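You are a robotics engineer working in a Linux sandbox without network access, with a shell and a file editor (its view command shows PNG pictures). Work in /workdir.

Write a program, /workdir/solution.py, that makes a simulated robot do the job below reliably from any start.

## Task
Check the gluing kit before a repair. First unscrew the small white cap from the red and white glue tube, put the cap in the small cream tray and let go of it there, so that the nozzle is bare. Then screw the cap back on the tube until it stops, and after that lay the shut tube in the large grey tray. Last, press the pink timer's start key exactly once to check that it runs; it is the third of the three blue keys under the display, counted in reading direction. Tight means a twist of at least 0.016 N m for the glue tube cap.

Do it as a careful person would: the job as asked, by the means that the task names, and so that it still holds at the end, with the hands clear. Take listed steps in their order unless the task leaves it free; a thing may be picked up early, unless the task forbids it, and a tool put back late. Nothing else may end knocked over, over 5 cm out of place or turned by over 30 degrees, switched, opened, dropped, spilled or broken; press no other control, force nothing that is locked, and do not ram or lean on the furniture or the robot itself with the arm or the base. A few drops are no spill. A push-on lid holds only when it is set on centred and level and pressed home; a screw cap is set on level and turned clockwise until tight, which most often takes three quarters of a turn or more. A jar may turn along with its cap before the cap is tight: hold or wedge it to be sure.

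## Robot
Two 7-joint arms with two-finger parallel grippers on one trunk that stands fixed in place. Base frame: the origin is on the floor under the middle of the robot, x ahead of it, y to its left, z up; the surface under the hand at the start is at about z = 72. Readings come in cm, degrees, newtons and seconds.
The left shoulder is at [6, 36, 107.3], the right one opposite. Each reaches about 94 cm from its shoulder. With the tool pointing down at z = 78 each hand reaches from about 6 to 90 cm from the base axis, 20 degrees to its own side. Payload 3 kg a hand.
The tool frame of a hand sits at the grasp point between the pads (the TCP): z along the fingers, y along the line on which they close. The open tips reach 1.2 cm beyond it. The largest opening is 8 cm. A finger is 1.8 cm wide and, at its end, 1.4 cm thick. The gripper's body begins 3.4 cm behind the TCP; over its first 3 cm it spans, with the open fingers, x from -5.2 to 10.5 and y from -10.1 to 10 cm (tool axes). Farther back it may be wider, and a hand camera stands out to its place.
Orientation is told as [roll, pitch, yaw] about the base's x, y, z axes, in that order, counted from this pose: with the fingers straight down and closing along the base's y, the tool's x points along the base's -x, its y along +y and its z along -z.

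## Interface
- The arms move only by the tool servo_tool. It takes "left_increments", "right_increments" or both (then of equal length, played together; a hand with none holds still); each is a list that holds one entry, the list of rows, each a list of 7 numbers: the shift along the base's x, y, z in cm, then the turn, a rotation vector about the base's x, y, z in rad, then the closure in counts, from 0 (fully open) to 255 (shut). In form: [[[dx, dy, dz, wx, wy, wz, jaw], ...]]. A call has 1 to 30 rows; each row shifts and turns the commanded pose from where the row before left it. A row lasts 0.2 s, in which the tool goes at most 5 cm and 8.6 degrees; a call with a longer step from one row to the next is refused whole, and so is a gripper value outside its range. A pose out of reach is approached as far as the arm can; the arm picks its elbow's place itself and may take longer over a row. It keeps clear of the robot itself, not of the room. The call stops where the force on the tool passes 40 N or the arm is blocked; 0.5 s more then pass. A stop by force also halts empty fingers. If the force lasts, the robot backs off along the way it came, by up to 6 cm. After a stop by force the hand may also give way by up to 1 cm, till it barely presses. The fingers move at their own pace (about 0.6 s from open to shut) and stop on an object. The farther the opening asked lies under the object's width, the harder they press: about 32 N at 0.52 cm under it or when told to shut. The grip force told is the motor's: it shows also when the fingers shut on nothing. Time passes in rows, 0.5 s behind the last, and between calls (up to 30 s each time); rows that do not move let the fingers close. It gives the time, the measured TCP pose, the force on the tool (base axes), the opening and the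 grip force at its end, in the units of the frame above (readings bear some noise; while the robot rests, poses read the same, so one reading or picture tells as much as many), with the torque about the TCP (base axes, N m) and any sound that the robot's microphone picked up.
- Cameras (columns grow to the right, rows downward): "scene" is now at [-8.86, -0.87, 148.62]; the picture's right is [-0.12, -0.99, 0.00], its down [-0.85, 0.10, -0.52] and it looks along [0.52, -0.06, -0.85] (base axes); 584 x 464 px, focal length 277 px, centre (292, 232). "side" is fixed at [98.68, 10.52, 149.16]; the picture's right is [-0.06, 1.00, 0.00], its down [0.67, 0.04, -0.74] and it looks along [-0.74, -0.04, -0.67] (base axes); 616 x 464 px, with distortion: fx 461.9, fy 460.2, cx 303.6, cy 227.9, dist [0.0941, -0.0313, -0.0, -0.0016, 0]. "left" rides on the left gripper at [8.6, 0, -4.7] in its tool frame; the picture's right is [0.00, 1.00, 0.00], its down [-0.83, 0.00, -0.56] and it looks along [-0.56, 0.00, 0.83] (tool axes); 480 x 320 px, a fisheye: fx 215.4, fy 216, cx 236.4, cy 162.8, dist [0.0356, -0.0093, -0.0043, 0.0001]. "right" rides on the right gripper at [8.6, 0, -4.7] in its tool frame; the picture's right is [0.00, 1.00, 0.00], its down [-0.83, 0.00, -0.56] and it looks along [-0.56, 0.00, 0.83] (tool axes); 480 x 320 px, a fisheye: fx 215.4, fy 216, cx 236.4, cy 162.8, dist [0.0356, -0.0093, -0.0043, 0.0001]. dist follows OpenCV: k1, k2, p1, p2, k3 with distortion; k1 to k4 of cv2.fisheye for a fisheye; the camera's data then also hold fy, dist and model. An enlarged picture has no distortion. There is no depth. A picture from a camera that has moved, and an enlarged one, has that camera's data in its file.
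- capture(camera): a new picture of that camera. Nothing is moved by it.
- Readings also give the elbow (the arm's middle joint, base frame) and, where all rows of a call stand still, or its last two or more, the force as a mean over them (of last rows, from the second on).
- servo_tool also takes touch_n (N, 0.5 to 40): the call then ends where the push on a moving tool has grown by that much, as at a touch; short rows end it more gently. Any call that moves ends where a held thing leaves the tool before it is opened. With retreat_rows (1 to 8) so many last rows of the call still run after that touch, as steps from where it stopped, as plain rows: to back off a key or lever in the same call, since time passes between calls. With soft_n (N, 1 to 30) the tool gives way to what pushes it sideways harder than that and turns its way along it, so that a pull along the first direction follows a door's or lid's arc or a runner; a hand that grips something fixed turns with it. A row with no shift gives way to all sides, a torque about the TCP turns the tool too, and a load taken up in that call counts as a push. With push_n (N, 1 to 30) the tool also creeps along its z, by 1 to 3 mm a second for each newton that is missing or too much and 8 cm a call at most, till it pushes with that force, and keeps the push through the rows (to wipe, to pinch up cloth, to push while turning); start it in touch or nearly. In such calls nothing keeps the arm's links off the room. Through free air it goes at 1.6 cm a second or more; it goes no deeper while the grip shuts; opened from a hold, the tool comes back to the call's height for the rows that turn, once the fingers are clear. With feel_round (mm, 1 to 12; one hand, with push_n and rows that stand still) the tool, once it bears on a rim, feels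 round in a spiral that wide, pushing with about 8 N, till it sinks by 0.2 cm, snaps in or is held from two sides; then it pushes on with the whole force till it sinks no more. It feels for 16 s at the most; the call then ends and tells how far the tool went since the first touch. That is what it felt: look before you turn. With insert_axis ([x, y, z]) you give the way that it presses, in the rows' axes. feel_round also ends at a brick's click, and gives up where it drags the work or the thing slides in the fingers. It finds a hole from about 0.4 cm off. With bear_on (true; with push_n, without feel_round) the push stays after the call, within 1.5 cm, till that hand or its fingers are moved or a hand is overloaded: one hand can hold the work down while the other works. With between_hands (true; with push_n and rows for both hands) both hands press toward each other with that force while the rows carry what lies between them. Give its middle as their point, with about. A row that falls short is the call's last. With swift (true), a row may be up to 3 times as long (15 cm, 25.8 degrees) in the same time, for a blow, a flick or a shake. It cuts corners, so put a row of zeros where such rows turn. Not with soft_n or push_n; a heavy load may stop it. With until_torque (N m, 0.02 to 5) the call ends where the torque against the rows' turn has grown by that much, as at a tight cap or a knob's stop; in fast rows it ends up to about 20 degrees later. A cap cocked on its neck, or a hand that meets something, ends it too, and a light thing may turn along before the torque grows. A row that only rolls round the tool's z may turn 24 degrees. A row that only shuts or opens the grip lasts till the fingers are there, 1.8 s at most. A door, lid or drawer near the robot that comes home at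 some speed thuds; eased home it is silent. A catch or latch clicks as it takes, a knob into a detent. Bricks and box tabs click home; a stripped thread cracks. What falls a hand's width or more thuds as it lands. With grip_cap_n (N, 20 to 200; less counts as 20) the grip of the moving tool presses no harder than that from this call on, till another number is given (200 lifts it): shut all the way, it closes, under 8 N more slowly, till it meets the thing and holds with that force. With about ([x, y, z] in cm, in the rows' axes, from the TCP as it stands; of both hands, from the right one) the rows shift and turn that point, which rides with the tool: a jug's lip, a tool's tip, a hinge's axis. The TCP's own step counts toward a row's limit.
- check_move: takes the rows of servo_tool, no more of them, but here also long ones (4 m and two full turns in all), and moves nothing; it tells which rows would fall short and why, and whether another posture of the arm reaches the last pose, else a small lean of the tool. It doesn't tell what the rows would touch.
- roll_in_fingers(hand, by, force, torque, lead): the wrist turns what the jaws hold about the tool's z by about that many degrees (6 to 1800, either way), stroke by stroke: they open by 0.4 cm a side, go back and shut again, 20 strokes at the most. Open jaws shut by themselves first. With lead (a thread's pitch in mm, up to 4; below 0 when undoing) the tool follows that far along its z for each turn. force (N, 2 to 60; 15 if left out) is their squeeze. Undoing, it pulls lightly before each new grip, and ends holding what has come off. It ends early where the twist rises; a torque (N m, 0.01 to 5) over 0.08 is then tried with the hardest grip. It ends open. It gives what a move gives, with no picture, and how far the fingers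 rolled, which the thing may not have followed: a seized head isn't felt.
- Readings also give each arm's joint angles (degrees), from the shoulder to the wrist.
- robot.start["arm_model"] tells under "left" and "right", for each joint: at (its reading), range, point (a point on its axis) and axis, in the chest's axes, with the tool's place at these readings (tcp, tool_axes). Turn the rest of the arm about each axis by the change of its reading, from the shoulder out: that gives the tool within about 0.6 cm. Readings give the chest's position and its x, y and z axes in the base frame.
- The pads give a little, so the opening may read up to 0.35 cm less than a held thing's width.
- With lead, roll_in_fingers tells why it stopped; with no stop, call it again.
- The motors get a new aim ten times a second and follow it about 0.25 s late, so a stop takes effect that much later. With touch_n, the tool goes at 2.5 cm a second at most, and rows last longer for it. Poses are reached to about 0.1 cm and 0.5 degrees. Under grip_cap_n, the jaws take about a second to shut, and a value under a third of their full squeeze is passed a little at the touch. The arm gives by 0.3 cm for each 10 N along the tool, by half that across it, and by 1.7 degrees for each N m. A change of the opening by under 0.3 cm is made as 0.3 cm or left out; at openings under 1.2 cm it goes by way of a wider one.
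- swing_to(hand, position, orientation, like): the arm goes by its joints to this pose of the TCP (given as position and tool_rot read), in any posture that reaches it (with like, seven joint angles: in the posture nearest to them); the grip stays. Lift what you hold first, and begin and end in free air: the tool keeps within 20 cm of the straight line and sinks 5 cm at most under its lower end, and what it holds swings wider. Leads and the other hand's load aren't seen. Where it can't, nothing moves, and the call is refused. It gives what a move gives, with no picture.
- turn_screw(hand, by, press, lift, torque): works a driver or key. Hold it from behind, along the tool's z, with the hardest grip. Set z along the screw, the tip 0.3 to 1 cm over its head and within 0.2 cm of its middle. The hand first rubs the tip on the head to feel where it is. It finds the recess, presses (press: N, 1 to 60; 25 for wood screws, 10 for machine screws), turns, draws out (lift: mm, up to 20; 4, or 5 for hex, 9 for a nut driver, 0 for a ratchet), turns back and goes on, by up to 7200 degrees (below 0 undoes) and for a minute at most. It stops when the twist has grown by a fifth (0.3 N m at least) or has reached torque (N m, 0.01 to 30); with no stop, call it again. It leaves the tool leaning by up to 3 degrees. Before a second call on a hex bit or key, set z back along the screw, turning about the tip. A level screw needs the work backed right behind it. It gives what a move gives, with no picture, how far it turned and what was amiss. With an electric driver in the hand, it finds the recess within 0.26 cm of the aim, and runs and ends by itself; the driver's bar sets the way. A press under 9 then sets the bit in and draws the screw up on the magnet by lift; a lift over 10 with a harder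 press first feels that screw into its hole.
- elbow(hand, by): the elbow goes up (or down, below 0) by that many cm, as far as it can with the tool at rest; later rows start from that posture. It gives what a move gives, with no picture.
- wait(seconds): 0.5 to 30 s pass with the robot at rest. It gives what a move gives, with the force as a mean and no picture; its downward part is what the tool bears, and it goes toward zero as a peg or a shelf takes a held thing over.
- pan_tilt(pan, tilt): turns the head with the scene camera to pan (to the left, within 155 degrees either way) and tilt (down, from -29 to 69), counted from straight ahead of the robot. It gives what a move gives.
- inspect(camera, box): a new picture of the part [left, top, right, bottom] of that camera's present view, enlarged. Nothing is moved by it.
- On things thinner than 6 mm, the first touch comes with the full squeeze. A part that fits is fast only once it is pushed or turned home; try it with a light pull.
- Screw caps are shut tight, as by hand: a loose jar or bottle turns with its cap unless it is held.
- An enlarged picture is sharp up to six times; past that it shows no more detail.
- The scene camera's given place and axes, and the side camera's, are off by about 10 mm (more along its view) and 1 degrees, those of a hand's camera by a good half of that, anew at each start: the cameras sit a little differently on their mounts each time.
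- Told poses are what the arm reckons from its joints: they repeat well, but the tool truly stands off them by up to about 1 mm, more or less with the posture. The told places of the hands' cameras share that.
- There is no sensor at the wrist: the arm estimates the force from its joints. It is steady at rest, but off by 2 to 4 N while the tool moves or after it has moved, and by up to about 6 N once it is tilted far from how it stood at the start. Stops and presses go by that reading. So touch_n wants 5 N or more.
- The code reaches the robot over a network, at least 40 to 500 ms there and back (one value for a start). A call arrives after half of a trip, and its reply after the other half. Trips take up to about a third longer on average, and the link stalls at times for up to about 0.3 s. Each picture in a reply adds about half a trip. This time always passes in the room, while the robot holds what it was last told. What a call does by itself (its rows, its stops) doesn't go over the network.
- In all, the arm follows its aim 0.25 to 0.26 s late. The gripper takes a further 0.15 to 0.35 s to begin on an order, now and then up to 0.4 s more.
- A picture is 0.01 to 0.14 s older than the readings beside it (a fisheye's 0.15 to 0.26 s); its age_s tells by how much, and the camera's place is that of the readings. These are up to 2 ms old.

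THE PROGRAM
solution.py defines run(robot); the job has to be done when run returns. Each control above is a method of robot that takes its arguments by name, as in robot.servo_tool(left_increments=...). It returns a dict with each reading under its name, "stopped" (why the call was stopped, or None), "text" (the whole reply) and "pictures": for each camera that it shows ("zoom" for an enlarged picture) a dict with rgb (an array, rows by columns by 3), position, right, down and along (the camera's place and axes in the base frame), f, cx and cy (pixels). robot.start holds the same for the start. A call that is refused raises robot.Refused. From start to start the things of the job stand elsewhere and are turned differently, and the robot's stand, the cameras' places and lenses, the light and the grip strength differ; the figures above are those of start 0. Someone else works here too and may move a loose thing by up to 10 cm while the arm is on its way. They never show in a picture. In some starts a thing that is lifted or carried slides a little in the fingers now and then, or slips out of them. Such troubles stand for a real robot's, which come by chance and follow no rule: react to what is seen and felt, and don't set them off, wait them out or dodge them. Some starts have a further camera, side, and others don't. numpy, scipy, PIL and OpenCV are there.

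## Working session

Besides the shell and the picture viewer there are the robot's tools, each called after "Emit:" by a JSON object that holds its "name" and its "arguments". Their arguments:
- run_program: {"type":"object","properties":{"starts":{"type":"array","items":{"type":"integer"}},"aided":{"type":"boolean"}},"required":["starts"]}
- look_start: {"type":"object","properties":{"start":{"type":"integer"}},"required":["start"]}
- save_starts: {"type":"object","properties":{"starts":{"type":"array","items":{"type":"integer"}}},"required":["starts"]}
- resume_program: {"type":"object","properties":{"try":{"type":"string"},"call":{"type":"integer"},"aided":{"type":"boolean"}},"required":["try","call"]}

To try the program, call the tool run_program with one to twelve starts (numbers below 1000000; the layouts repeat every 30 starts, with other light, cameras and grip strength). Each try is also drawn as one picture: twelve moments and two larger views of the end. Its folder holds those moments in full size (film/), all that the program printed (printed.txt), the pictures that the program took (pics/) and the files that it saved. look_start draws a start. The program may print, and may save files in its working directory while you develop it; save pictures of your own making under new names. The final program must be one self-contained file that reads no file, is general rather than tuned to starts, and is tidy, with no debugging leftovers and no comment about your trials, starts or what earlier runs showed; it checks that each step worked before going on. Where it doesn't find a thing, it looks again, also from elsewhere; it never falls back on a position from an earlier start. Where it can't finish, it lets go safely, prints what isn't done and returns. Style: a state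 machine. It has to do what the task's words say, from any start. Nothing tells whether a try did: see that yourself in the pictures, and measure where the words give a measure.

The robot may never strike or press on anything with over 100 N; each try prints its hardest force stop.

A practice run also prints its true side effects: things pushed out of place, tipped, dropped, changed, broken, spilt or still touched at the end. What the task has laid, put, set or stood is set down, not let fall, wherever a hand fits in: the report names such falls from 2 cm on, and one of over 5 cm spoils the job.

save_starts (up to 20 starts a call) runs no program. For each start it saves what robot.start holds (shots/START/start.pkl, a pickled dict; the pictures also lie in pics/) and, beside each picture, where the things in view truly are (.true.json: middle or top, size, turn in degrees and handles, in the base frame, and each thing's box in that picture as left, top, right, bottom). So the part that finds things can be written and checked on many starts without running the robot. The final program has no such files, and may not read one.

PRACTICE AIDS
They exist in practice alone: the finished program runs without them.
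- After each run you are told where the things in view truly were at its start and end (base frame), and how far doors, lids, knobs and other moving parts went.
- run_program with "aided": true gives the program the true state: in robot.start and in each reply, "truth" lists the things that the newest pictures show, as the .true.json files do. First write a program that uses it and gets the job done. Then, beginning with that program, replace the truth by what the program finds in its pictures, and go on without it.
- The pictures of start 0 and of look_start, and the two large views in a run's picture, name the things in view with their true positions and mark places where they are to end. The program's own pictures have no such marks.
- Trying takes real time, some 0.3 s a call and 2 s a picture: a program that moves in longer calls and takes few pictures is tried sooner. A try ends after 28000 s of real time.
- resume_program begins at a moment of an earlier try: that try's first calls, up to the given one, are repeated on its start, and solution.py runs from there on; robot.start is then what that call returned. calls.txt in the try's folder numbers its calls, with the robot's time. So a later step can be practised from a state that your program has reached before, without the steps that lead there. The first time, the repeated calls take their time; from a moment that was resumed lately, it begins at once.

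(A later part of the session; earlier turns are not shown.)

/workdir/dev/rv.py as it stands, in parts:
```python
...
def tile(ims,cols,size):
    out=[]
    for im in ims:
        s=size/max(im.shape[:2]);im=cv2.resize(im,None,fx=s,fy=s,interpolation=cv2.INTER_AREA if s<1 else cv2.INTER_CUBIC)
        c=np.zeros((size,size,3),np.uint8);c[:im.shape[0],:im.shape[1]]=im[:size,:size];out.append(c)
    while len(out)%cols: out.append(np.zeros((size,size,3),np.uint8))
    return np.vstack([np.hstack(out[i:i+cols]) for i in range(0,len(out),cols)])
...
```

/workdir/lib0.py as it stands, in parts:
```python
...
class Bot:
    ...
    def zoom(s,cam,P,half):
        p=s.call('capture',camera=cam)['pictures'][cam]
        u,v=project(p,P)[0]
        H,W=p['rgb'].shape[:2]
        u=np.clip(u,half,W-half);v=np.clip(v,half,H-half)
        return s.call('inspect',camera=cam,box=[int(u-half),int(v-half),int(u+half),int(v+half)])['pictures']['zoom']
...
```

View /workdir/runs/050_start1828/film.png

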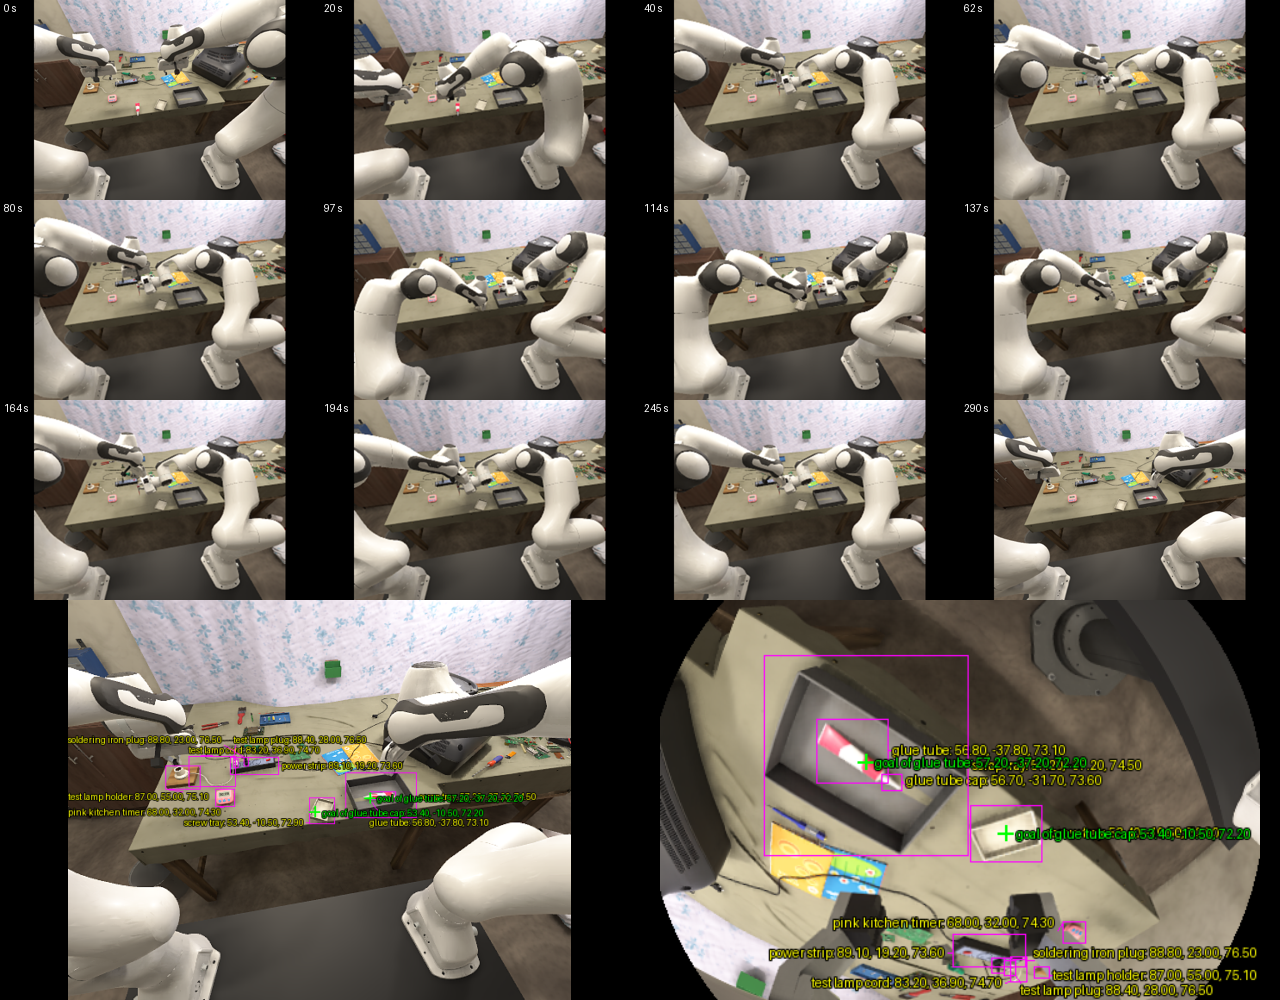

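```bash
cd /workdir; cmp solution.py dev/v4.py && echo same; python3 - <<'E'
import glob,cv2,numpy as np,sys,os
sys.path.insert(0,'dev')
from rv import tile
ims=[]
for d in sorted(glob.glob('runs/049_*')+glob.glob('runs/050_*')):
    ps=sorted(glob.glob(d+'/pics/*zoom.png'))
    im=cv2.imread(ps[-3]); cv2.putText(im,d.split('start')[1],(4,22),0,.8,(0,255,255),2); ims.append(im)
cv2.imwrite('v/r.png',tile(ims,4,380))
E
```

```text
same
```

View /workdir/v/r.png

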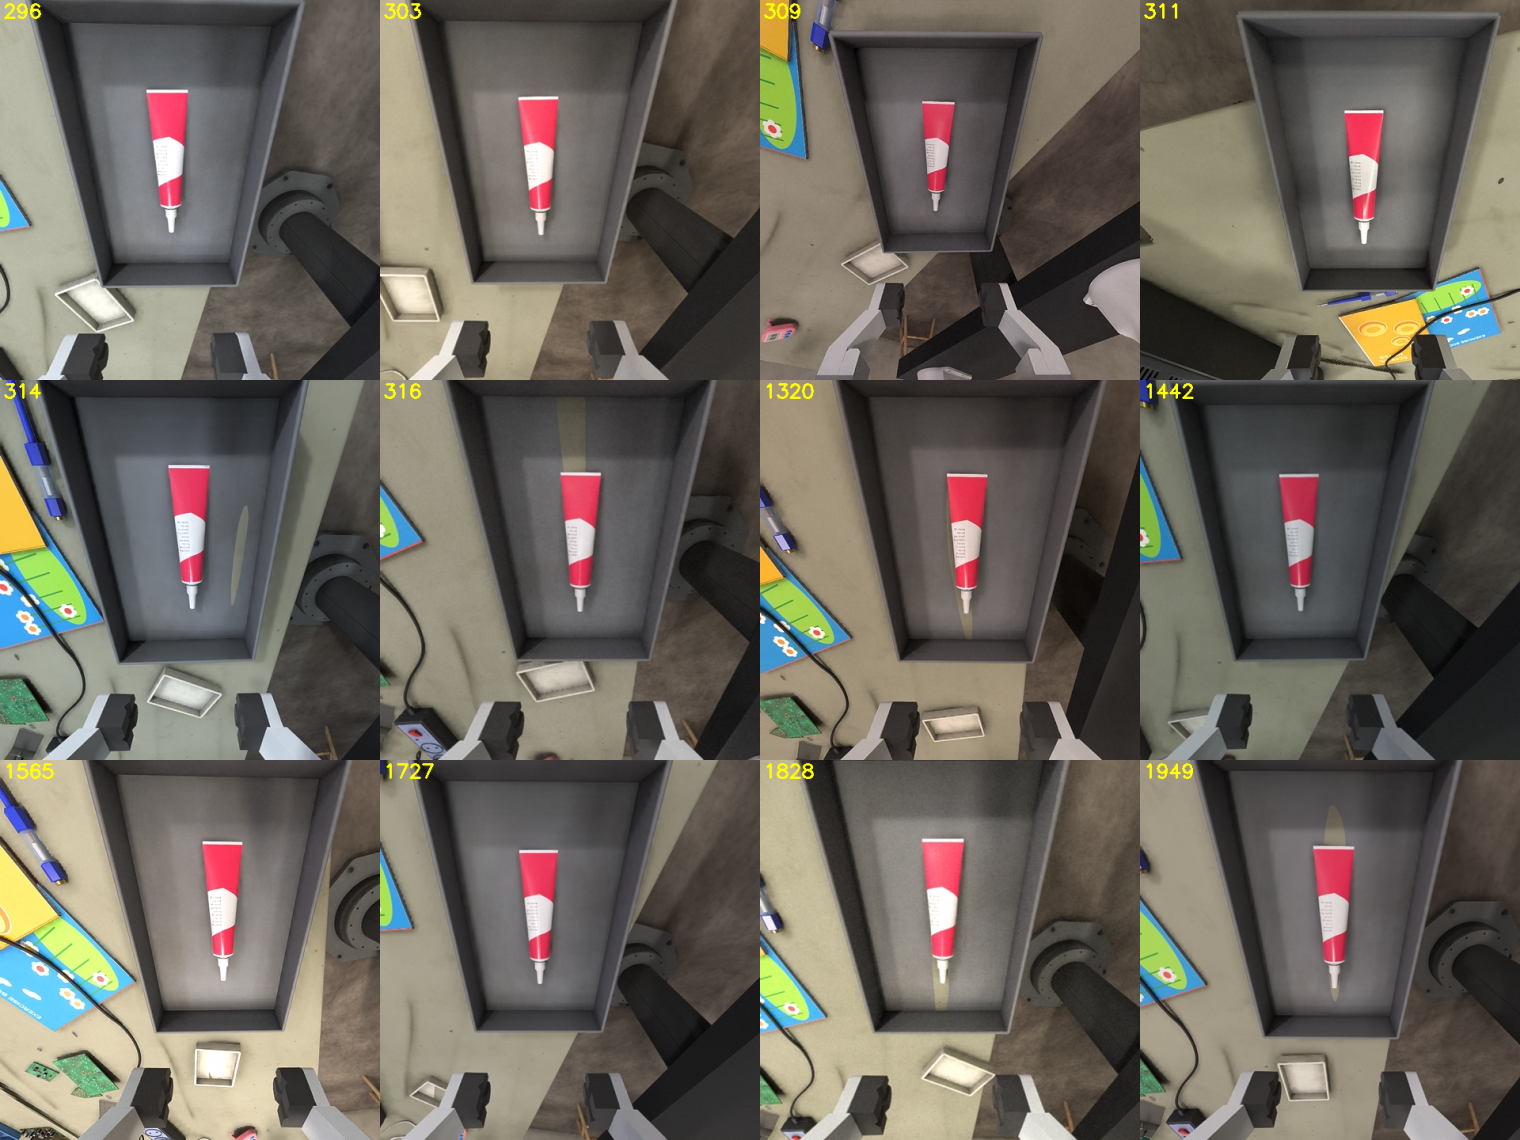

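Emit:
{"name": "run_program", "arguments": {"starts": [9001,12004,15006,18007,21008,24010,27012,30013,33015]}}

```text
start 9001: the program ran to its end; ended at 224 s after 132 calls; force stops 0; side effects: none; picture: runs/051_start9001/film.png
truly, at the start (base frame, cm): glue tube middle [48.0, 9.9, 72.8], turned -90.0 degrees; glue tube cap middle [41.8, 9.8, 73.3], turned -90.0 degrees; screw tray top [66.0, 6.6, 72.2], turned 51.0 degrees; scrap tray top [52.0, -34.2, 72.2], turned 89.0 degrees; timer start key middle [60.4, 30.0, 74.3], slid to -0.0 (shut 0.0, open 0.2); timer second key middle [60.4, 32.0, 74.3], slid to -0.0 (shut 0.0, open 0.2); timer minute key middle [60.4, 34.0, 74.3], slid to -0.0 (shut 0.0, open 0.2); pink kitchen timer middle [63.0, 32.0, 74.3], turned -90.0 degrees; scrap tray middle [52.0, -34.2, 74.5], turned 89.0 degrees; test lamp cord middle [78.2, 36.9, 74.7]; screw tray middle [66.0, 6.6, 72.9], turned 51.0 degrees; test lamp plug middle [83.4, 28.0, 76.5], turned -86.0 degrees; soldering iron plug middle [83.8, 23.0, 76.5], turned -86.0 degrees
truly, at the end (base frame, cm): glue tube middle [52.2, -34.5, 73.1], turned 177.0 degrees; glue tube cap middle [52.6, -28.4, 73.6], turned -2.0 degrees; screw tray top [66.0, 6.6, 72.2], turned 51.0 degrees; scrap tray top [52.0, -34.2, 72.2], turned 89.0 degrees; timer start key middle [60.4, 30.0, 74.3], slid to -0.0 (shut 0.0, open 0.2); timer minute key middle [60.4, 34.0, 74.3], slid to -0.0 (shut 0.0, open 0.2); timer second key middle [60.4, 32.0, 74.3], slid to -0.0 (shut 0.0, open 0.2); pink kitchen timer middle [63.0, 32.0, 74.3], turned -90.0 degrees; scrap tray middle [52.0, -34.2, 74.5], turned 89.0 degrees; test lamp cord middle [78.2, 36.9, 74.7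]; test lamp plug middle [83.4, 28.0, 76.5], turned -86.0 degrees; soldering iron plug middle [83.8, 23.0, 76.5], turned -86.0 degrees; test lamp holder middle [82.0, 55.0, 75.1], turned -90.0 degrees; power strip middle [84.1, 19.2, 73.6], turned -86.0 degrees; blue mains tester middle [71.5, -42.6, 72.7], turned -87.0 degrees; screw tray middle [66.0, 6.6, 72.9], turned 51.0 degrees
truly, parts that move: timer start key slides from 0 (shut) to 2 (open) mm: -0 at the start, -0 to 1.5 on the way, -0 at the end; timer second key slides from 0 (shut) to 2 (open) mm: -0 at the start, -0 to -0 on the way, -0 at the end; timer minute key slides from 0 (shut) to 2 (open) mm: -0 at the start, -0 to -0 on the way, -0 at the end; power strip switch turns from 0 (shut) to 24 (open) degrees: -0 at the start, -0 to -0 on the way, -0 at the end; blue notebook cover turns from 0 (shut) to 180 (open) degrees: -0 at the start, -0 to -0 on the way, -0 at the end; yellow notebook cover turns from 0 (shut) to 180 (open) degrees: -0 at the start, -0 to -0 on the way, -0 at the end
0 s: SURVEY
8 s: FETCH_TUBE
25 s: UNSCREW
  the cap is off and the nozzle is bare
73 s: STOW_CAP
  the cap rests in the cream tray
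93 s: FETCH_CAP
100 s: SEAT_CAP
124 s: TIGHTEN
  the cap is at its stop after 532 degrees
186 s: LAY_TUBE
206 s: PRESS_START
  the start key clicked
The job is done.

start 12004: the program ran to its end; ended at 227 s after 136 calls; force stops 0; side effects: none; picture: runs/051_start12004/film.png
truly, at the start (base frame, cm): glue tube middle [53.0, 4.9, 72.8], turned -90.0 degrees; glue tube cap middle [46.8, 4.8, 73.3], turned -90.0 degrees; screw tray top [68.3, 5.0, 72.2], turned -172.0 degrees; scrap tray top [62.0, -40.0, 72.5], turned -93.0 degrees; timer start key middle [65.4, 25.0, 74.3], slid to -0.0 (shut 0.0, open 0.2); pink kitchen timer middle [68.0, 27.0, 74.3], turned -90.0 degrees; scrap tray middle [61.9, -40.0, 74.7], turned -93.0 degrees; screw tray middle [68.3, 5.0, 72.9], turned -172.0 degrees; blue notebook cover middle [85.5, -31.4, 72.5], turned to -0.0 degrees (shut 0.0, open 180.0); blue mains tester middle [76.5, -47.6, 72.7], turned -87.0 degrees; blue notebook middle [85.6, -31.5, 72.2], turned -72.0 degrees; test lamp cord middle [83.2, 31.9, 74.7]
truly, at the end (base frame, cm): glue tube middle [61.7, -40.6, 73.3], turned 175.0 degrees; glue tube cap middle [62.1, -34.5, 73.8], turned -4.0 degrees; screw tray top [68.3, 5.0, 72.2], turned -172.0 degrees; scrap tray top [62.0, -40.0, 72.5], turned -93.0 degrees; timer start key middle [65.4, 25.0, 74.3], slid to -0.0 (shut 0.0, open 0.2); timer minute key middle [65.4, 29.0, 74.3], slid to -0.0 (shut 0.0, open 0.2); timer second key middle [65.4, 27.0, 74.3], slid to -0.0 (shut 0.0, open 0.2); pink kitchen timer middle [68.0, 27.0, 74.3], turned -90.0 degrees; test lamp cord middle [83.2, 31.9, 74.7]; test lamp holder middle [87.0, 50.0, 75.1], turned -90.0 degrees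; scrap tray middle [61.9, -40.0, 74.7], turned -93.0 degrees; test lamp plug middle [88.4, 23.0, 76.5], turned -86.0 degrees; soldering iron plug middle [88.8, 18.0, 76.5], turned -86.0 degrees; power strip middle [89.1, 14.2, 73.6], turned -86.0 degrees; screw tray middle [68.3, 5.0, 72.9], turned -172.0 degrees
truly, parts that move: timer start key slides from 0 (shut) to 2 (open) mm: -0 at the start, -0 to 1.5 on the way, -0 at the end; blue notebook cover turns from 0 (shut) to 180 (open) degrees: -0 at the start, -0 to -0 on the way, -0 at the end; timer minute key slides from 0 (shut) to 2 (open) mm: -0 at the start, -0 to -0 on the way, -0 at the end; timer second key slides from 0 (shut) to 2 (open) mm: -0 at the start, -0 to -0 on the way, -0 at the end; power strip switch turns from 0 (shut) to 24 (open) degrees: -0 at the start, -0 to -0 on the way, -0 at the end; yellow notebook cover turns from 0 (shut) to 180 (open) degrees: -0 at the start, -0 to -0 on the way, -0 at the end
0 s: SURVEY
8 s: FETCH_TUBE
24 s: UNSCREW
  the cap is off and the nozzle is bare
70 s: STOW_CAP
  the cap rests in the cream tray
93 s: FETCH_CAP
100 s: SEAT_CAP
126 s: TIGHTEN
  the cap is at its stop after 531 degrees
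189 s: LAY_TUBE
208 s: PRESS_START
  the start key clicked
The job is done.

start 15006: the program ran to its end; ended at 237 s after 135 calls; force stops 0; side effects: none; picture: runs/051_start15006/film.png
truly, at the start (base frame, cm): glue tube middle [43.0, 4.9, 72.8], turned -90.0 degrees; glue tube cap middle [36.8, 4.8, 73.3], turned -90.0 degrees; screw tray top [43.0, -14.5, 72.2], turned -21.0 degrees; scrap tray top [48.4, -39.2, 72.4], turned -168.0 degrees; timer start key middle [55.4, 25.0, 74.3], slid to -0.0 (shut 0.0, open 0.2); timer second key middle [55.4, 27.0, 74.3], slid to -0.0 (shut 0.0, open 0.2); timer minute key middle [55.4, 29.0, 74.3], slid to -0.0 (shut 0.0, open 0.2); pink kitchen timer middle [58.0, 27.0, 74.3], turned -90.0 degrees; screw tray middle [43.0, -14.5, 72.9], turned -21.0 degrees; scrap tray middle [48.4, -39.2, 74.7], turned -168.0 degrees; blue notebook cover middle [75.5, -31.4, 72.5], turned to -0.0 degrees (shut 0.0, open 180.0); blue notebook middle [75.6, -31.5, 72.2], turned -72.0 degrees; test lamp cord middle [73.2, 31.9, 74.7]; test lamp plug middle [78.4, 23.0, 76.5], turned -86.0 degrees; blue mains tester middle [66.5, -47.6, 72.7], turned -87.0 degrees; soldering iron plug middle [78.8, 18.0, 76.5], turned -86.0 degrees
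truly, at the end (base frame, cm): glue tube middle [46.8, -39.8, 73.3], turned 104.0 degrees; glue tube cap middle [52.7, -38.2, 73.9], turned -75.0 degrees; screw tray top [43.0, -14.5, 72.2], turned -21.0 degrees; scrap tray top [48.4, -39.2, 72.4], turned -168.0 degrees; timer start key middle [55.4, 25.0, 74.3], slid to -0.0 (shut 0.0, open 0.2); timer minute key middle [55.4, 29.0, 74.3], slid to -0.0 (shut 0.0, open 0.2); timer second key middle [55.4, 27.0, 74.3], slid to -0.0 (shut 0.0, open 0.2); pink kitchen timer middle [58.0, 27.0, 74.3], turned -90.0 degrees; scrap tray middle [48.4, -39.2, 74.7], turned -168.0 degrees; test lamp cord middle [73.2, 31.9, 74.7]; screw tray middle [43.0, -14.5, 72.9], turned -21.0 degrees; test lamp holder middle [77.0, 50.0, 75.1], turned -90.0 degrees; test lamp plug middle [78.4, 23.0, 76.5], turned -86.0 degrees; soldering iron plug middle [78.8, 18.0, 76.5], turned -86.0 degrees; blue mains tester middle [66.5, -47.6, 72.7], turned -87.0 degrees; power strip middle [79.1, 14.2, 73.6], turned -86.0 degrees
truly, parts that move: timer start key slides from 0 (shut) to 2 (open) mm: -0 at the start, -0 to 1.5 on the way, -0 at the end; timer second key slides from 0 (shut) to 2 (open) mm: -0 at the start, -0 to -0 on the way, -0 at the end; timer minute key slides from 0 (shut) to 2 (open) mm: -0 at the start, -0 to -0 on the way, -0 at the end; blue notebook cover turns from 0 (shut) to 180 (open) degrees: -0 at the start, -0 to -0 on the way, -0 at the end; power strip switch turns from 0 (shut) to 24 (open) degrees: -0 at the start, -0 to -0 on the way, -0 at the end; yellow notebook cover turns from 0 (shut) to 180 (open) degrees: -0 at the start, -0 to -0 on the way, -0 at the end
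0 s: SURVEY
10 s: FETCH_TUBE
26 s: UNSCREW
  the cap is off and the nozzle is bare
73 s: STOW_CAP
  the cap rests in the cream tray
98 s: FETCH_CAP
106 s: SEAT_CAP
132 s: TIGHTEN
  the cap is at its stop after 549 degrees
196 s: LAY_TUBE
217 s: PRESS_START
  the start key clicked
The job is done.

start 18007: the program ran to its end; ended at 220 s after 136 calls; force stops 0; side effects: none; picture: runs/051_start18007/film.png
truly, at the start (base frame, cm): glue tube middle [48.0, 9.9, 72.8], turned -90.0 degrees; glue tube cap middle [41.8, 9.8, 73.3], turned -90.0 degrees; screw tray top [67.8, 20.3, 72.2], turned 88.0 degrees; scrap tray top [50.2, -29.7, 72.2], turned 89.0 degrees; timer start key middle [60.4, 30.0, 74.3], slid to -0.0 (shut 0.0, open 0.2); timer minute key middle [60.4, 34.0, 74.3], slid to -0.0 (shut 0.0, open 0.2); timer second key middle [60.4, 32.0, 74.3], slid to -0.0 (shut 0.0, open 0.2); pink kitchen timer middle [63.0, 32.0, 74.3], turned -90.0 degrees; test lamp cord middle [78.2, 36.9, 74.7]; screw tray middle [67.8, 20.3, 72.9], turned 88.0 degrees; test lamp plug middle [83.4, 28.0, 76.5], turned -86.0 degrees; blue notebook cover middle [80.6, -26.4, 72.5], turned to -0.0 degrees (shut 0.0, open 180.0); soldering iron plug middle [83.8, 23.0, 76.5], turned -86.0 degrees; scrap tray middle [50.2, -29.7, 74.5], turned 89.0 degrees; blue notebook middle [80.6, -26.5, 72.2], turned -72.0 degrees; test lamp holder middle [82.0, 55.0, 75.1], turned -90.0 degrees
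truly, at the end (base frame, cm): glue tube middle [50.3, -30.6, 73.1], turned 178.0 degrees; glue tube cap middle [50.5, -24.4, 73.6], turned -2.0 degrees; screw tray top [67.8, 20.3, 72.2], turned 88.0 degrees; scrap tray top [50.2, -29.7, 72.2], turned 89.0 degrees; timer start key middle [60.4, 30.0, 74.3], slid to -0.0 (shut 0.0, open 0.2); timer minute key middle [60.4, 34.0, 74.3], slid to -0.0 (shut 0.0, open 0.2); timer second key middle [60.4, 32.0, 74.3], slid to -0.0 (shut 0.0, open 0.2); pink kitchen timer middle [63.0, 32.0, 74.3], turned -90.0 degrees; scrap tray middle [50.2, -29.7, 74.5], turned 89.0 degrees; test lamp cord middle [78.2, 36.9, 74.7]; screw tray middle [67.8, 20.3, 72.9], turned 88.0 degrees; test lamp plug middle [83.4, 28.0, 76.5], turned -86.0 degrees; soldering iron plug middle [83.8, 23.0, 76.5], turned -86.0 degrees; test lamp holder middle [82.0, 55.0, 75.1], turned -90.0 degrees; power strip middle [84.1, 19.2, 73.6], turned -86.0 degrees; blue mains tester middle [71.5, -42.6, 72.7], turned -87.0 degrees
truly, parts that move: timer start key slides from 0 (shut) to 2 (open) mm: -0 at the start, -0 to 1.5 on the way, -0 at the end; timer minute key slides from 0 (shut) to 2 (open) mm: -0 at the start, -0 to -0 on the way, -0 at the end; timer second key slides from 0 (shut) to 2 (open) mm: -0 at the start, -0 to -0 on the way, -0 at the end; blue notebook cover turns from 0 (shut) to 180 (open) degrees: -0 at the start, -0 to -0 on the way, -0 at the end; power strip switch turns from 0 (shut) to 24 (open) degrees: -0 at the start, -0 to -0 on the way, -0 at the end; yellow notebook cover turns from 0 (shut) to 180 (open) degrees: -0 at the start, -0 to -0 on the way, -0 at the end
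0 s: SURVEY
8 s: FETCH_TUBE
25 s: UNSCREW
  the cap is off and the nozzle is bare
73 s: STOW_CAP
  the cap rests in the cream tray
94 s: FETCH_CAP
101 s: SEAT_CAP
122 s: TIGHTEN
  the cap is at its stop after 532 degrees
184 s: LAY_TUBE
204 s: PRESS_START
  the start key clicked
The job is done.

start 21008: the program ran to its end; ended at 264 s after 138 calls; force stops 0; side effects: none; picture: runs/051_start21008/film.png
truly, at the start (base frame, cm): glue tube middle [48.0, 9.9, 72.8], turned -90.0 degrees; glue tube cap middle [41.8, 9.8, 73.3], turned -90.0 degrees; screw tray top [48.6, -2.2, 72.2], turned 180.0 degrees; scrap tray top [49.4, -27.4, 72.2], turned -84.0 degrees; timer start key middle [60.4, 30.0, 74.3], slid to -0.0 (shut 0.0, open 0.2); timer second key middle [60.4, 32.0, 74.3], slid to -0.0 (shut 0.0, open 0.2); timer minute key middle [60.4, 34.0, 74.3], slid to -0.0 (shut 0.0, open 0.2); pink kitchen timer middle [63.0, 32.0, 74.3], turned -90.0 degrees; scrap tray middle [49.4, -27.4, 74.5], turned -84.0 degrees; screw tray middle [48.6, -2.2, 72.9], turned 180.0 degrees; blue notebook cover middle [80.5, -26.4, 72.5], turned to -0.0 degrees (shut 0.0, open 180.0); blue notebook middle [80.6, -26.5, 72.2], turned -72.0 degrees; blue mains tester middle [71.5, -42.6, 72.7], turned -87.0 degrees; test lamp cord middle [78.2, 36.9, 74.7]; test lamp plug middle [83.4, 28.0, 76.5], turned -86.0 degrees; soldering iron plug middle [83.8, 23.0, 76.5], turned -86.0 degrees
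truly, at the end (base frame, cm): glue tube middle [49.2, -27.7, 73.1], turned -174.0 degrees; glue tube cap middle [48.6, -21.6, 73.6], turned 6.0 degrees; screw tray top [48.6, -2.2, 72.2], turned 180.0 degrees; scrap tray top [49.4, -27.4, 72.2], turned -84.0 degrees; timer start key middle [60.5, 30.0, 74.3], slid to -0.0 (shut 0.0, open 0.2); timer minute key middle [60.5, 34.0, 74.3], slid to -0.0 (shut 0.0, open 0.2); timer second key middle [60.5, 32.0, 74.3], slid to -0.0 (shut 0.0, open 0.2); pink kitchen timer middle [63.0, 32.0, 74.3], turned -90.0 degrees; scrap tray middle [49.4, -27.4, 74.5], turned -84.0 degrees; test lamp cord middle [78.2, 36.9, 74.7]; test lamp plug middle [83.4, 28.0, 76.5], turned -86.0 degrees; soldering iron plug middle [83.8, 23.0, 76.5], turned -86.0 degrees; test lamp holder middle [82.0, 55.0, 75.1], turned -90.0 degrees; power strip middle [84.1, 19.2, 73.6], turned -86.0 degrees; blue mains tester middle [71.5, -42.6, 72.7], turned -87.0 degrees; screw tray middle [48.6, -2.2, 72.9], turned 180.0 degrees
truly, parts that move: timer start key slides from 0 (shut) to 2 (open) mm: -0 at the start, -0 to 1.5 on the way, -0 at the end; timer second key slides from 0 (shut) to 2 (open) mm: -0 at the start, -0 to -0 on the way, -0 at the end; timer minute key slides from 0 (shut) to 2 (open) mm: -0 at the start, -0 to -0 on the way, -0 at the end; blue notebook cover turns from 0 (shut) to 180 (open) degrees: -0 at the start, -0 to -0 on the way, -0 at the end; power strip switch turns from 0 (shut) to 24 (open) degrees: -0 at the start, -0 to -0 on the way, -0 at the end; yellow notebook cover turns from 0 (shut) to 180 (open) degrees: -0 at the start, -0 to -0 on the way, -0 at the end
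0 s: SURVEY
10 s: FETCH_TUBE
29 s: UNSCREW
  the cap is off and the nozzle is bare
81 s: STOW_CAP
  the cap rests in the cream tray
107 s: FETCH_CAP
116 s: SEAT_CAP
154 s: TIGHTEN
  the cap is at its stop after 531 degrees
221 s: LAY_TUBE
243 s: PRESS_START
  the start key clicked
The job is done.

start 24010: the program ran to its end; ended at 215 s after 132 calls; force stops 0; side effects: none; picture: runs/051_start24010/film.png
truly, at the start (base frame, cm): glue tube middle [43.0, 4.9, 72.8], turned -90.0 degrees; glue tube cap middle [36.8, 4.8, 73.3], turned -90.0 degrees; screw tray top [50.4, -8.7, 72.2], turned 22.0 degrees; scrap tray top [52.2, -38.7, 72.5], turned 95.0 degrees; timer start key middle [55.4, 25.0, 74.3], slid to -0.0 (shut 0.0, open 0.2); timer second key middle [55.4, 27.0, 74.3], slid to -0.0 (shut 0.0, open 0.2); pink kitchen timer middle [58.0, 27.0, 74.3], turned -90.0 degrees; timer minute key middle [55.4, 29.0, 74.3], slid to -0.0 (shut 0.0, open 0.2); scrap tray middle [52.1, -38.7, 74.7], turned 95.0 degrees; blue mains tester middle [66.5, -47.6, 72.7], turned -87.0 degrees; test lamp cord middle [73.2, 31.9, 74.7]; test lamp plug middle [78.4, 23.0, 76.5], turned -86.0 degrees; blue notebook cover middle [75.5, -31.4, 72.5], turned to -0.0 degrees (shut 0.0, open 180.0); soldering iron plug middle [78.8, 18.0, 76.5], turned -86.0 degrees; blue notebook middle [75.6, -31.5, 72.2], turned -72.0 degrees; power strip middle [79.1, 14.2, 73.6], turned -86.0 degrees
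truly, at the end (base frame, cm): glue tube middle [52.0, -39.6, 73.3], turned -175.0 degrees; glue tube cap middle [51.5, -33.5, 73.8], turned 5.0 degrees; screw tray top [50.4, -8.7, 72.2], turned 22.0 degrees; scrap tray top [52.2, -38.7, 72.5], turned 95.0 degrees; timer start key middle [55.4, 25.0, 74.3], slid to -0.0 (shut 0.0, open 0.2); timer minute key middle [55.4, 29.0, 74.3], slid to -0.0 (shut 0.0, open 0.2); timer second key middle [55.4, 27.0, 74.3], slid to -0.0 (shut 0.0, open 0.2); pink kitchen timer middle [58.0, 27.0, 74.3], turned -90.0 degrees; scrap tray middle [52.1, -38.7, 74.7], turned 95.0 degrees; test lamp cord middle [73.2, 31.9, 74.7]; test lamp holder middle [77.0, 50.0, 75.1], turned -90.0 degrees; test lamp plug middle [78.4, 23.0, 76.5], turned -86.0 degrees; screw tray middle [50.4, -8.7, 72.9], turned 22.0 degrees; soldering iron plug middle [78.8, 18.0, 76.5], turned -86.0 degrees; blue mains tester middle [66.5, -47.6, 72.7], turned -87.0 degrees; power strip middle [79.1, 14.2, 73.6], turned -86.0 degrees
truly, parts that move: timer start key slides from 0 (shut) to 2 (open) mm: -0 at the start, -0 to 1.5 on the way, -0 at the end; timer second key slides from 0 (shut) to 2 (open) mm: -0 at the start, -0 to -0 on the way, -0 at the end; timer minute key slides from 0 (shut) to 2 (open) mm: -0 at the start, -0 to -0 on the way, -0 at the end; blue notebook cover turns from 0 (shut) to 180 (open) degrees: -0 at the start, -0 to -0 on the way, -0 at the end; power strip switch turns from 0 (shut) to 24 (open) degrees: -0 at the start, -0 to -0 on the way, -0 at the end; yellow notebook cover turns from 0 (shut) to 180 (open) degrees: -0 at the start, -0 to -0 on the way, -0 at the end
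0 s: SURVEY
7 s: FETCH_TUBE
23 s: UNSCREW
  the cap is off and the nozzle is bare
69 s: STOW_CAP
  the cap rests in the cream tray
90 s: FETCH_CAP
97 s: SEAT_CAP
118 s: TIGHTEN
  the cap is at its stop after 540 degrees
180 s: LAY_TUBE
199 s: PRESS_START
  the start key clicked
The job is done.

start 27012: the program ran to its end; ended at 218 s after 133 calls; force stops 0; side effects: none; picture: runs/051_start27012/film.png
truly, at the start (base frame, cm): glue tube middle [48.0, 9.9, 72.8], turned -90.0 degrees; glue tube cap middle [41.8, 9.8, 73.3], turned -90.0 degrees; screw tray top [55.5, -15.3, 72.2], turned -175.0 degrees; scrap tray top [51.3, -35.3, 72.2], turned 91.0 degrees; timer start key middle [60.4, 30.0, 74.3], slid to -0.0 (shut 0.0, open 0.2); scrap tray middle [51.3, -35.3, 74.5], turned 91.0 degrees; timer second key middle [60.4, 32.0, 74.3], slid to -0.0 (shut 0.0, open 0.2); screw tray middle [55.5, -15.3, 72.9], turned -175.0 degrees; pink kitchen timer middle [63.0, 32.0, 74.3], turned -90.0 degrees; blue mains tester middle [71.5, -42.6, 72.7], turned -87.0 degrees; timer minute key middle [60.4, 34.0, 74.3], slid to -0.0 (shut 0.0, open 0.2); blue notebook cover middle [80.6, -26.4, 72.5], turned to -0.0 degrees (shut 0.0, open 180.0); blue notebook middle [80.6, -26.5, 72.2], turned -72.0 degrees; yellow notebook cover middle [83.9, -38.2, 72.8], turned to -0.0 degrees (shut 0.0, open 180.0); yellow notebook middle [83.9, -38.3, 72.5], turned -80.0 degrees; soldering iron plug middle [83.8, 23.0, 76.5], turned -86.0 degrees
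truly, at the end (base frame, cm): glue tube middle [51.2, -35.8, 73.1], turned -180.0 degrees; glue tube cap middle [51.2, -29.7, 73.6], turned 1.0 degrees; screw tray top [55.5, -15.3, 72.2], turned -175.0 degrees; scrap tray top [51.3, -35.3, 72.2], turned 91.0 degrees; timer start key middle [60.4, 30.0, 74.3], slid to -0.0 (shut 0.0, open 0.2); timer minute key middle [60.4, 34.0, 74.3], slid to -0.0 (shut 0.0, open 0.2); timer second key middle [60.4, 32.0, 74.3], slid to -0.0 (shut 0.0, open 0.2); pink kitchen timer middle [63.0, 32.0, 74.3], turned -90.0 degrees; scrap tray middle [51.3, -35.3, 74.5], turned 91.0 degrees; test lamp cord middle [78.2, 36.9, 74.7]; test lamp plug middle [83.4, 28.0, 76.5], turned -86.0 degrees; screw tray middle [55.5, -15.3, 72.9], turned -175.0 degrees; soldering iron plug middle [83.8, 23.0, 76.5], turned -86.0 degrees; test lamp holder middle [82.0, 55.0, 75.1], turned -90.0 degrees; power strip middle [84.1, 19.2, 73.6], turned -86.0 degrees; blue mains tester middle [71.5, -42.6, 72.7], turned -87.0 degrees
truly, parts that move: timer start key slides from 0 (shut) to 2 (open) mm: -0 at the start, -0 to 1.5 on the way, -0 at the end; timer second key slides from 0 (shut) to 2 (open) mm: -0 at the start, -0 to -0 on the way, -0 at the end; timer minute key slides from 0 (shut) to 2 (open) mm: -0 at the start, -0 to -0 on the way, -0 at the end; blue notebook cover turns from 0 (shut) to 180 (open) degrees: -0 at the start, -0 to -0 on the way, -0 at the end; yellow notebook cover turns from 0 (shut) to 180 (open) degrees: -0 at the start, -0 to -0 on the way, -0 at the end; power strip switch turns from 0 (shut) to 24 (open) degrees: -0 at the start, -0 to -0 on the way, -0 at the end
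0 s: SURVEY
8 s: FETCH_TUBE
24 s: UNSCREW
  the cap is off and the nozzle is bare
68 s: STOW_CAP
  the cap rests in the cream tray
90 s: FETCH_CAP
96 s: SEAT_CAP
120 s: TIGHTEN
  the cap is at its stop after 531 degrees
180 s: LAY_TUBE
199 s: PRESS_START
  the start key clicked
The job is done.

start 30013: the program ran to its end; ended at 247 s after 134 calls; force stops 0; side effects: none; picture: runs/051_start30013/film.png
truly, at the start (base frame, cm): glue tube middle [48.0, 4.9, 72.8], turned -90.0 degrees; glue tube cap middle [41.8, 4.8, 73.3], turned -90.0 degrees; screw tray top [61.1, -10.9, 72.2], turned 60.0 degrees; scrap tray top [51.5, -38.1, 72.4], turned 103.0 degrees; timer start key middle [60.4, 25.0, 74.3], slid to -0.0 (shut 0.0, open 0.2); timer second key middle [60.4, 27.0, 74.3], slid to -0.0 (shut 0.0, open 0.2); pink kitchen timer middle [63.0, 27.0, 74.3], turned -90.0 degrees; scrap tray middle [51.5, -38.1, 74.6], turned 103.0 degrees; timer minute key middle [60.4, 29.0, 74.3], slid to -0.0 (shut 0.0, open 0.2); screw tray middle [61.1, -10.9, 72.9], turned 60.0 degrees; test lamp cord middle [78.2, 31.9, 74.7]; test lamp plug middle [83.4, 23.0, 76.5], turned -86.0 degrees; soldering iron plug middle [83.8, 18.0, 76.5], turned -86.0 degrees; blue mains tester middle [71.5, -47.6, 72.7], turned -87.0 degrees; blue notebook cover middle [80.6, -31.4, 72.5], turned to -0.0 degrees (shut 0.0, open 180.0); power strip middle [84.1, 14.2, 73.6], turned -86.0 degrees
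truly, at the end (base frame, cm): glue tube middle [51.0, -38.6, 73.2], turned -166.0 degrees; glue tube cap middle [49.5, -32.6, 73.7], turned 14.0 degrees; screw tray top [61.1, -10.9, 72.2], turned 60.0 degrees; scrap tray top [51.5, -38.1, 72.4], turned 103.0 degrees; timer start key middle [60.4, 25.0, 74.3], slid to -0.0 (shut 0.0, open 0.2); timer minute key middle [60.4, 29.0, 74.3], slid to -0.0 (shut 0.0, open 0.2); timer second key middle [60.4, 27.0, 74.3], slid to -0.0 (shut 0.0, open 0.2); pink kitchen timer middle [63.0, 27.0, 74.3], turned -90.0 degrees; scrap tray middle [51.5, -38.1, 74.6], turned 103.0 degrees; test lamp cord middle [78.2, 31.9, 74.7]; test lamp holder middle [82.0, 50.0, 75.1], turned -90.0 degrees; test lamp plug middle [83.4, 23.0, 76.5], turned -86.0 degrees; soldering iron plug middle [83.8, 18.0, 76.5], turned -86.0 degrees; screw tray middle [61.1, -10.9, 72.9], turned 60.0 degrees; blue mains tester middle [71.5, -47.6, 72.7], turned -87.0 degrees
truly, parts that move: timer start key slides from 0 (shut) to 2 (open) mm: -0 at the start, -0 to 1.5 on the way, -0 at the end; timer second key slides from 0 (shut) to 2 (open) mm: -0 at the start, -0 to -0 on the way, -0 at the end; timer minute key slides from 0 (shut) to 2 (open) mm: -0 at the start, -0 to -0 on the way, -0 at the end; blue notebook cover turns from 0 (shut) to 180 (open) degrees: -0 at the start, -0 to -0 on the way, -0 at the end; power strip switch turns from 0 (shut) to 24 (open) degrees: -0 at the start, -0 to -0 on the way, -0 at the end; yellow notebook cover turns from 0 (shut) to 180 (open) degrees: -0 at the start, -0 to -0 on the way, -0 at the end
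0 s: SURVEY
9 s: FETCH_TUBE
27 s: UNSCREW
  the cap is off and the nozzle is bare
78 s: STOW_CAP
  the cap rests in the cream tray
105 s: FETCH_CAP
113 s: SEAT_CAP
139 s: TIGHTEN
  the cap is at its stop after 532 degrees
206 s: LAY_TUBE
228 s: PRESS_START
  the start key clicked
The job is done.

start 33015: the program ran to its end; ended at 250 s after 134 calls; force stops 0; side effects: none; picture: runs/051_start33015/film.png
truly, at the start (base frame, cm): glue tube middle [43.0, 9.9, 72.8], turned -90.0 degrees; glue tube cap middle [36.8, 9.8, 73.3], turned -90.0 degrees; screw tray top [52.0, 0.3, 72.2], turned 163.0 degrees; scrap tray top [47.7, -46.3, 72.2], turned -2.0 degrees; timer start key middle [55.4, 30.0, 74.3], slid to -0.0 (shut 0.0, open 0.2); pink kitchen timer middle [58.0, 32.0, 74.3], turned -90.0 degrees; timer second key middle [55.4, 32.0, 74.3], slid to -0.0 (shut 0.0, open 0.2); timer minute key middle [55.4, 34.0, 74.3], slid to -0.0 (shut 0.0, open 0.2); test lamp plug middle [78.4, 28.0, 76.5], turned -86.0 degrees; soldering iron plug middle [78.8, 23.0, 76.5], turned -86.0 degrees; test lamp cord middle [73.2, 36.9, 74.7]; power strip middle [79.1, 19.2, 73.6], turned -86.0 degrees; power strip switch middle [79.6, 11.8, 75.4], turned to -0.0 degrees (shut 0.0, open 24.0); scrap tray middle [47.7, -46.3, 74.5], turned -2.0 degrees; screw tray middle [52.0, 0.3, 72.9], turned 163.0 degrees; blue mains tester middle [66.5, -42.6, 72.7], turned -87.0 degrees
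truly, at the end (base frame, cm): glue tube middle [47.4, -46.4, 73.1], turned 89.0 degrees; glue tube cap middle [53.5, -46.6, 73.6], turned -91.0 degrees; screw tray top [52.0, 0.3, 72.2], turned 163.0 degrees; scrap tray top [47.7, -46.3, 72.2], turned -2.0 degrees; timer start key middle [55.5, 30.0, 74.3], slid to -0.0 (shut 0.0, open 0.2); timer minute key middle [55.5, 34.0, 74.3], slid to -0.0 (shut 0.0, open 0.2); timer second key middle [55.5, 32.0, 74.3], slid to -0.0 (shut 0.0, open 0.2); pink kitchen timer middle [58.1, 32.0, 74.3], turned -90.0 degrees; test lamp cord middle [73.2, 36.9, 74.7]; scrap tray middle [47.7, -46.3, 74.5], turned -2.0 degrees; test lamp plug middle [78.4, 28.0, 76.5], turned -86.0 degrees; soldering iron plug middle [78.8, 23.0, 76.5], turned -86.0 degrees; test lamp holder middle [77.0, 55.0, 75.1], turned -90.0 degrees; blue mains tester middle [66.5, -42.6, 72.7], turned -87.0 degrees; power strip middle [79.1, 19.2, 73.6], turned -86.0 degrees
truly, parts that move: timer start key slides from 0 (shut) to 2 (open) mm: -0 at the start, -0 to 1.5 on the way, -0 at the end; timer second key slides from 0 (shut) to 2 (open) mm: -0 at the start, -0 to -0 on the way, -0 at the end; timer minute key slides from 0 (shut) to 2 (open) mm: -0 at the start, -0 to -0 on the way, -0 at the end; power strip switch turns from 0 (shut) to 24 (open) degrees: -0 at the start, -0 to -0 on the way, -0 at the end; blue notebook cover turns from 0 (shut) to 180 (open) degrees: -0 at the start, -0 to -0 on the way, -0 at the end; yellow notebook cover turns from 0 (shut) to 180 (open) degrees: -0 at the start, -0 to -0 on the way, -0 at the end
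0 s: SURVEY
9 s: FETCH_TUBE
27 s: UNSCREW
  the cap is off and the nozzle is bare
78 s: STOW_CAP
  the cap rests in the cream tray
104 s: FETCH_CAP
113 s: SEAT_CAP
140 s: TIGHTEN
  the cap is at its stop after 548 degrees
207 s: LAY_TUBE
230 s: PRESS_START
  the start key clicked
The job is done.
```

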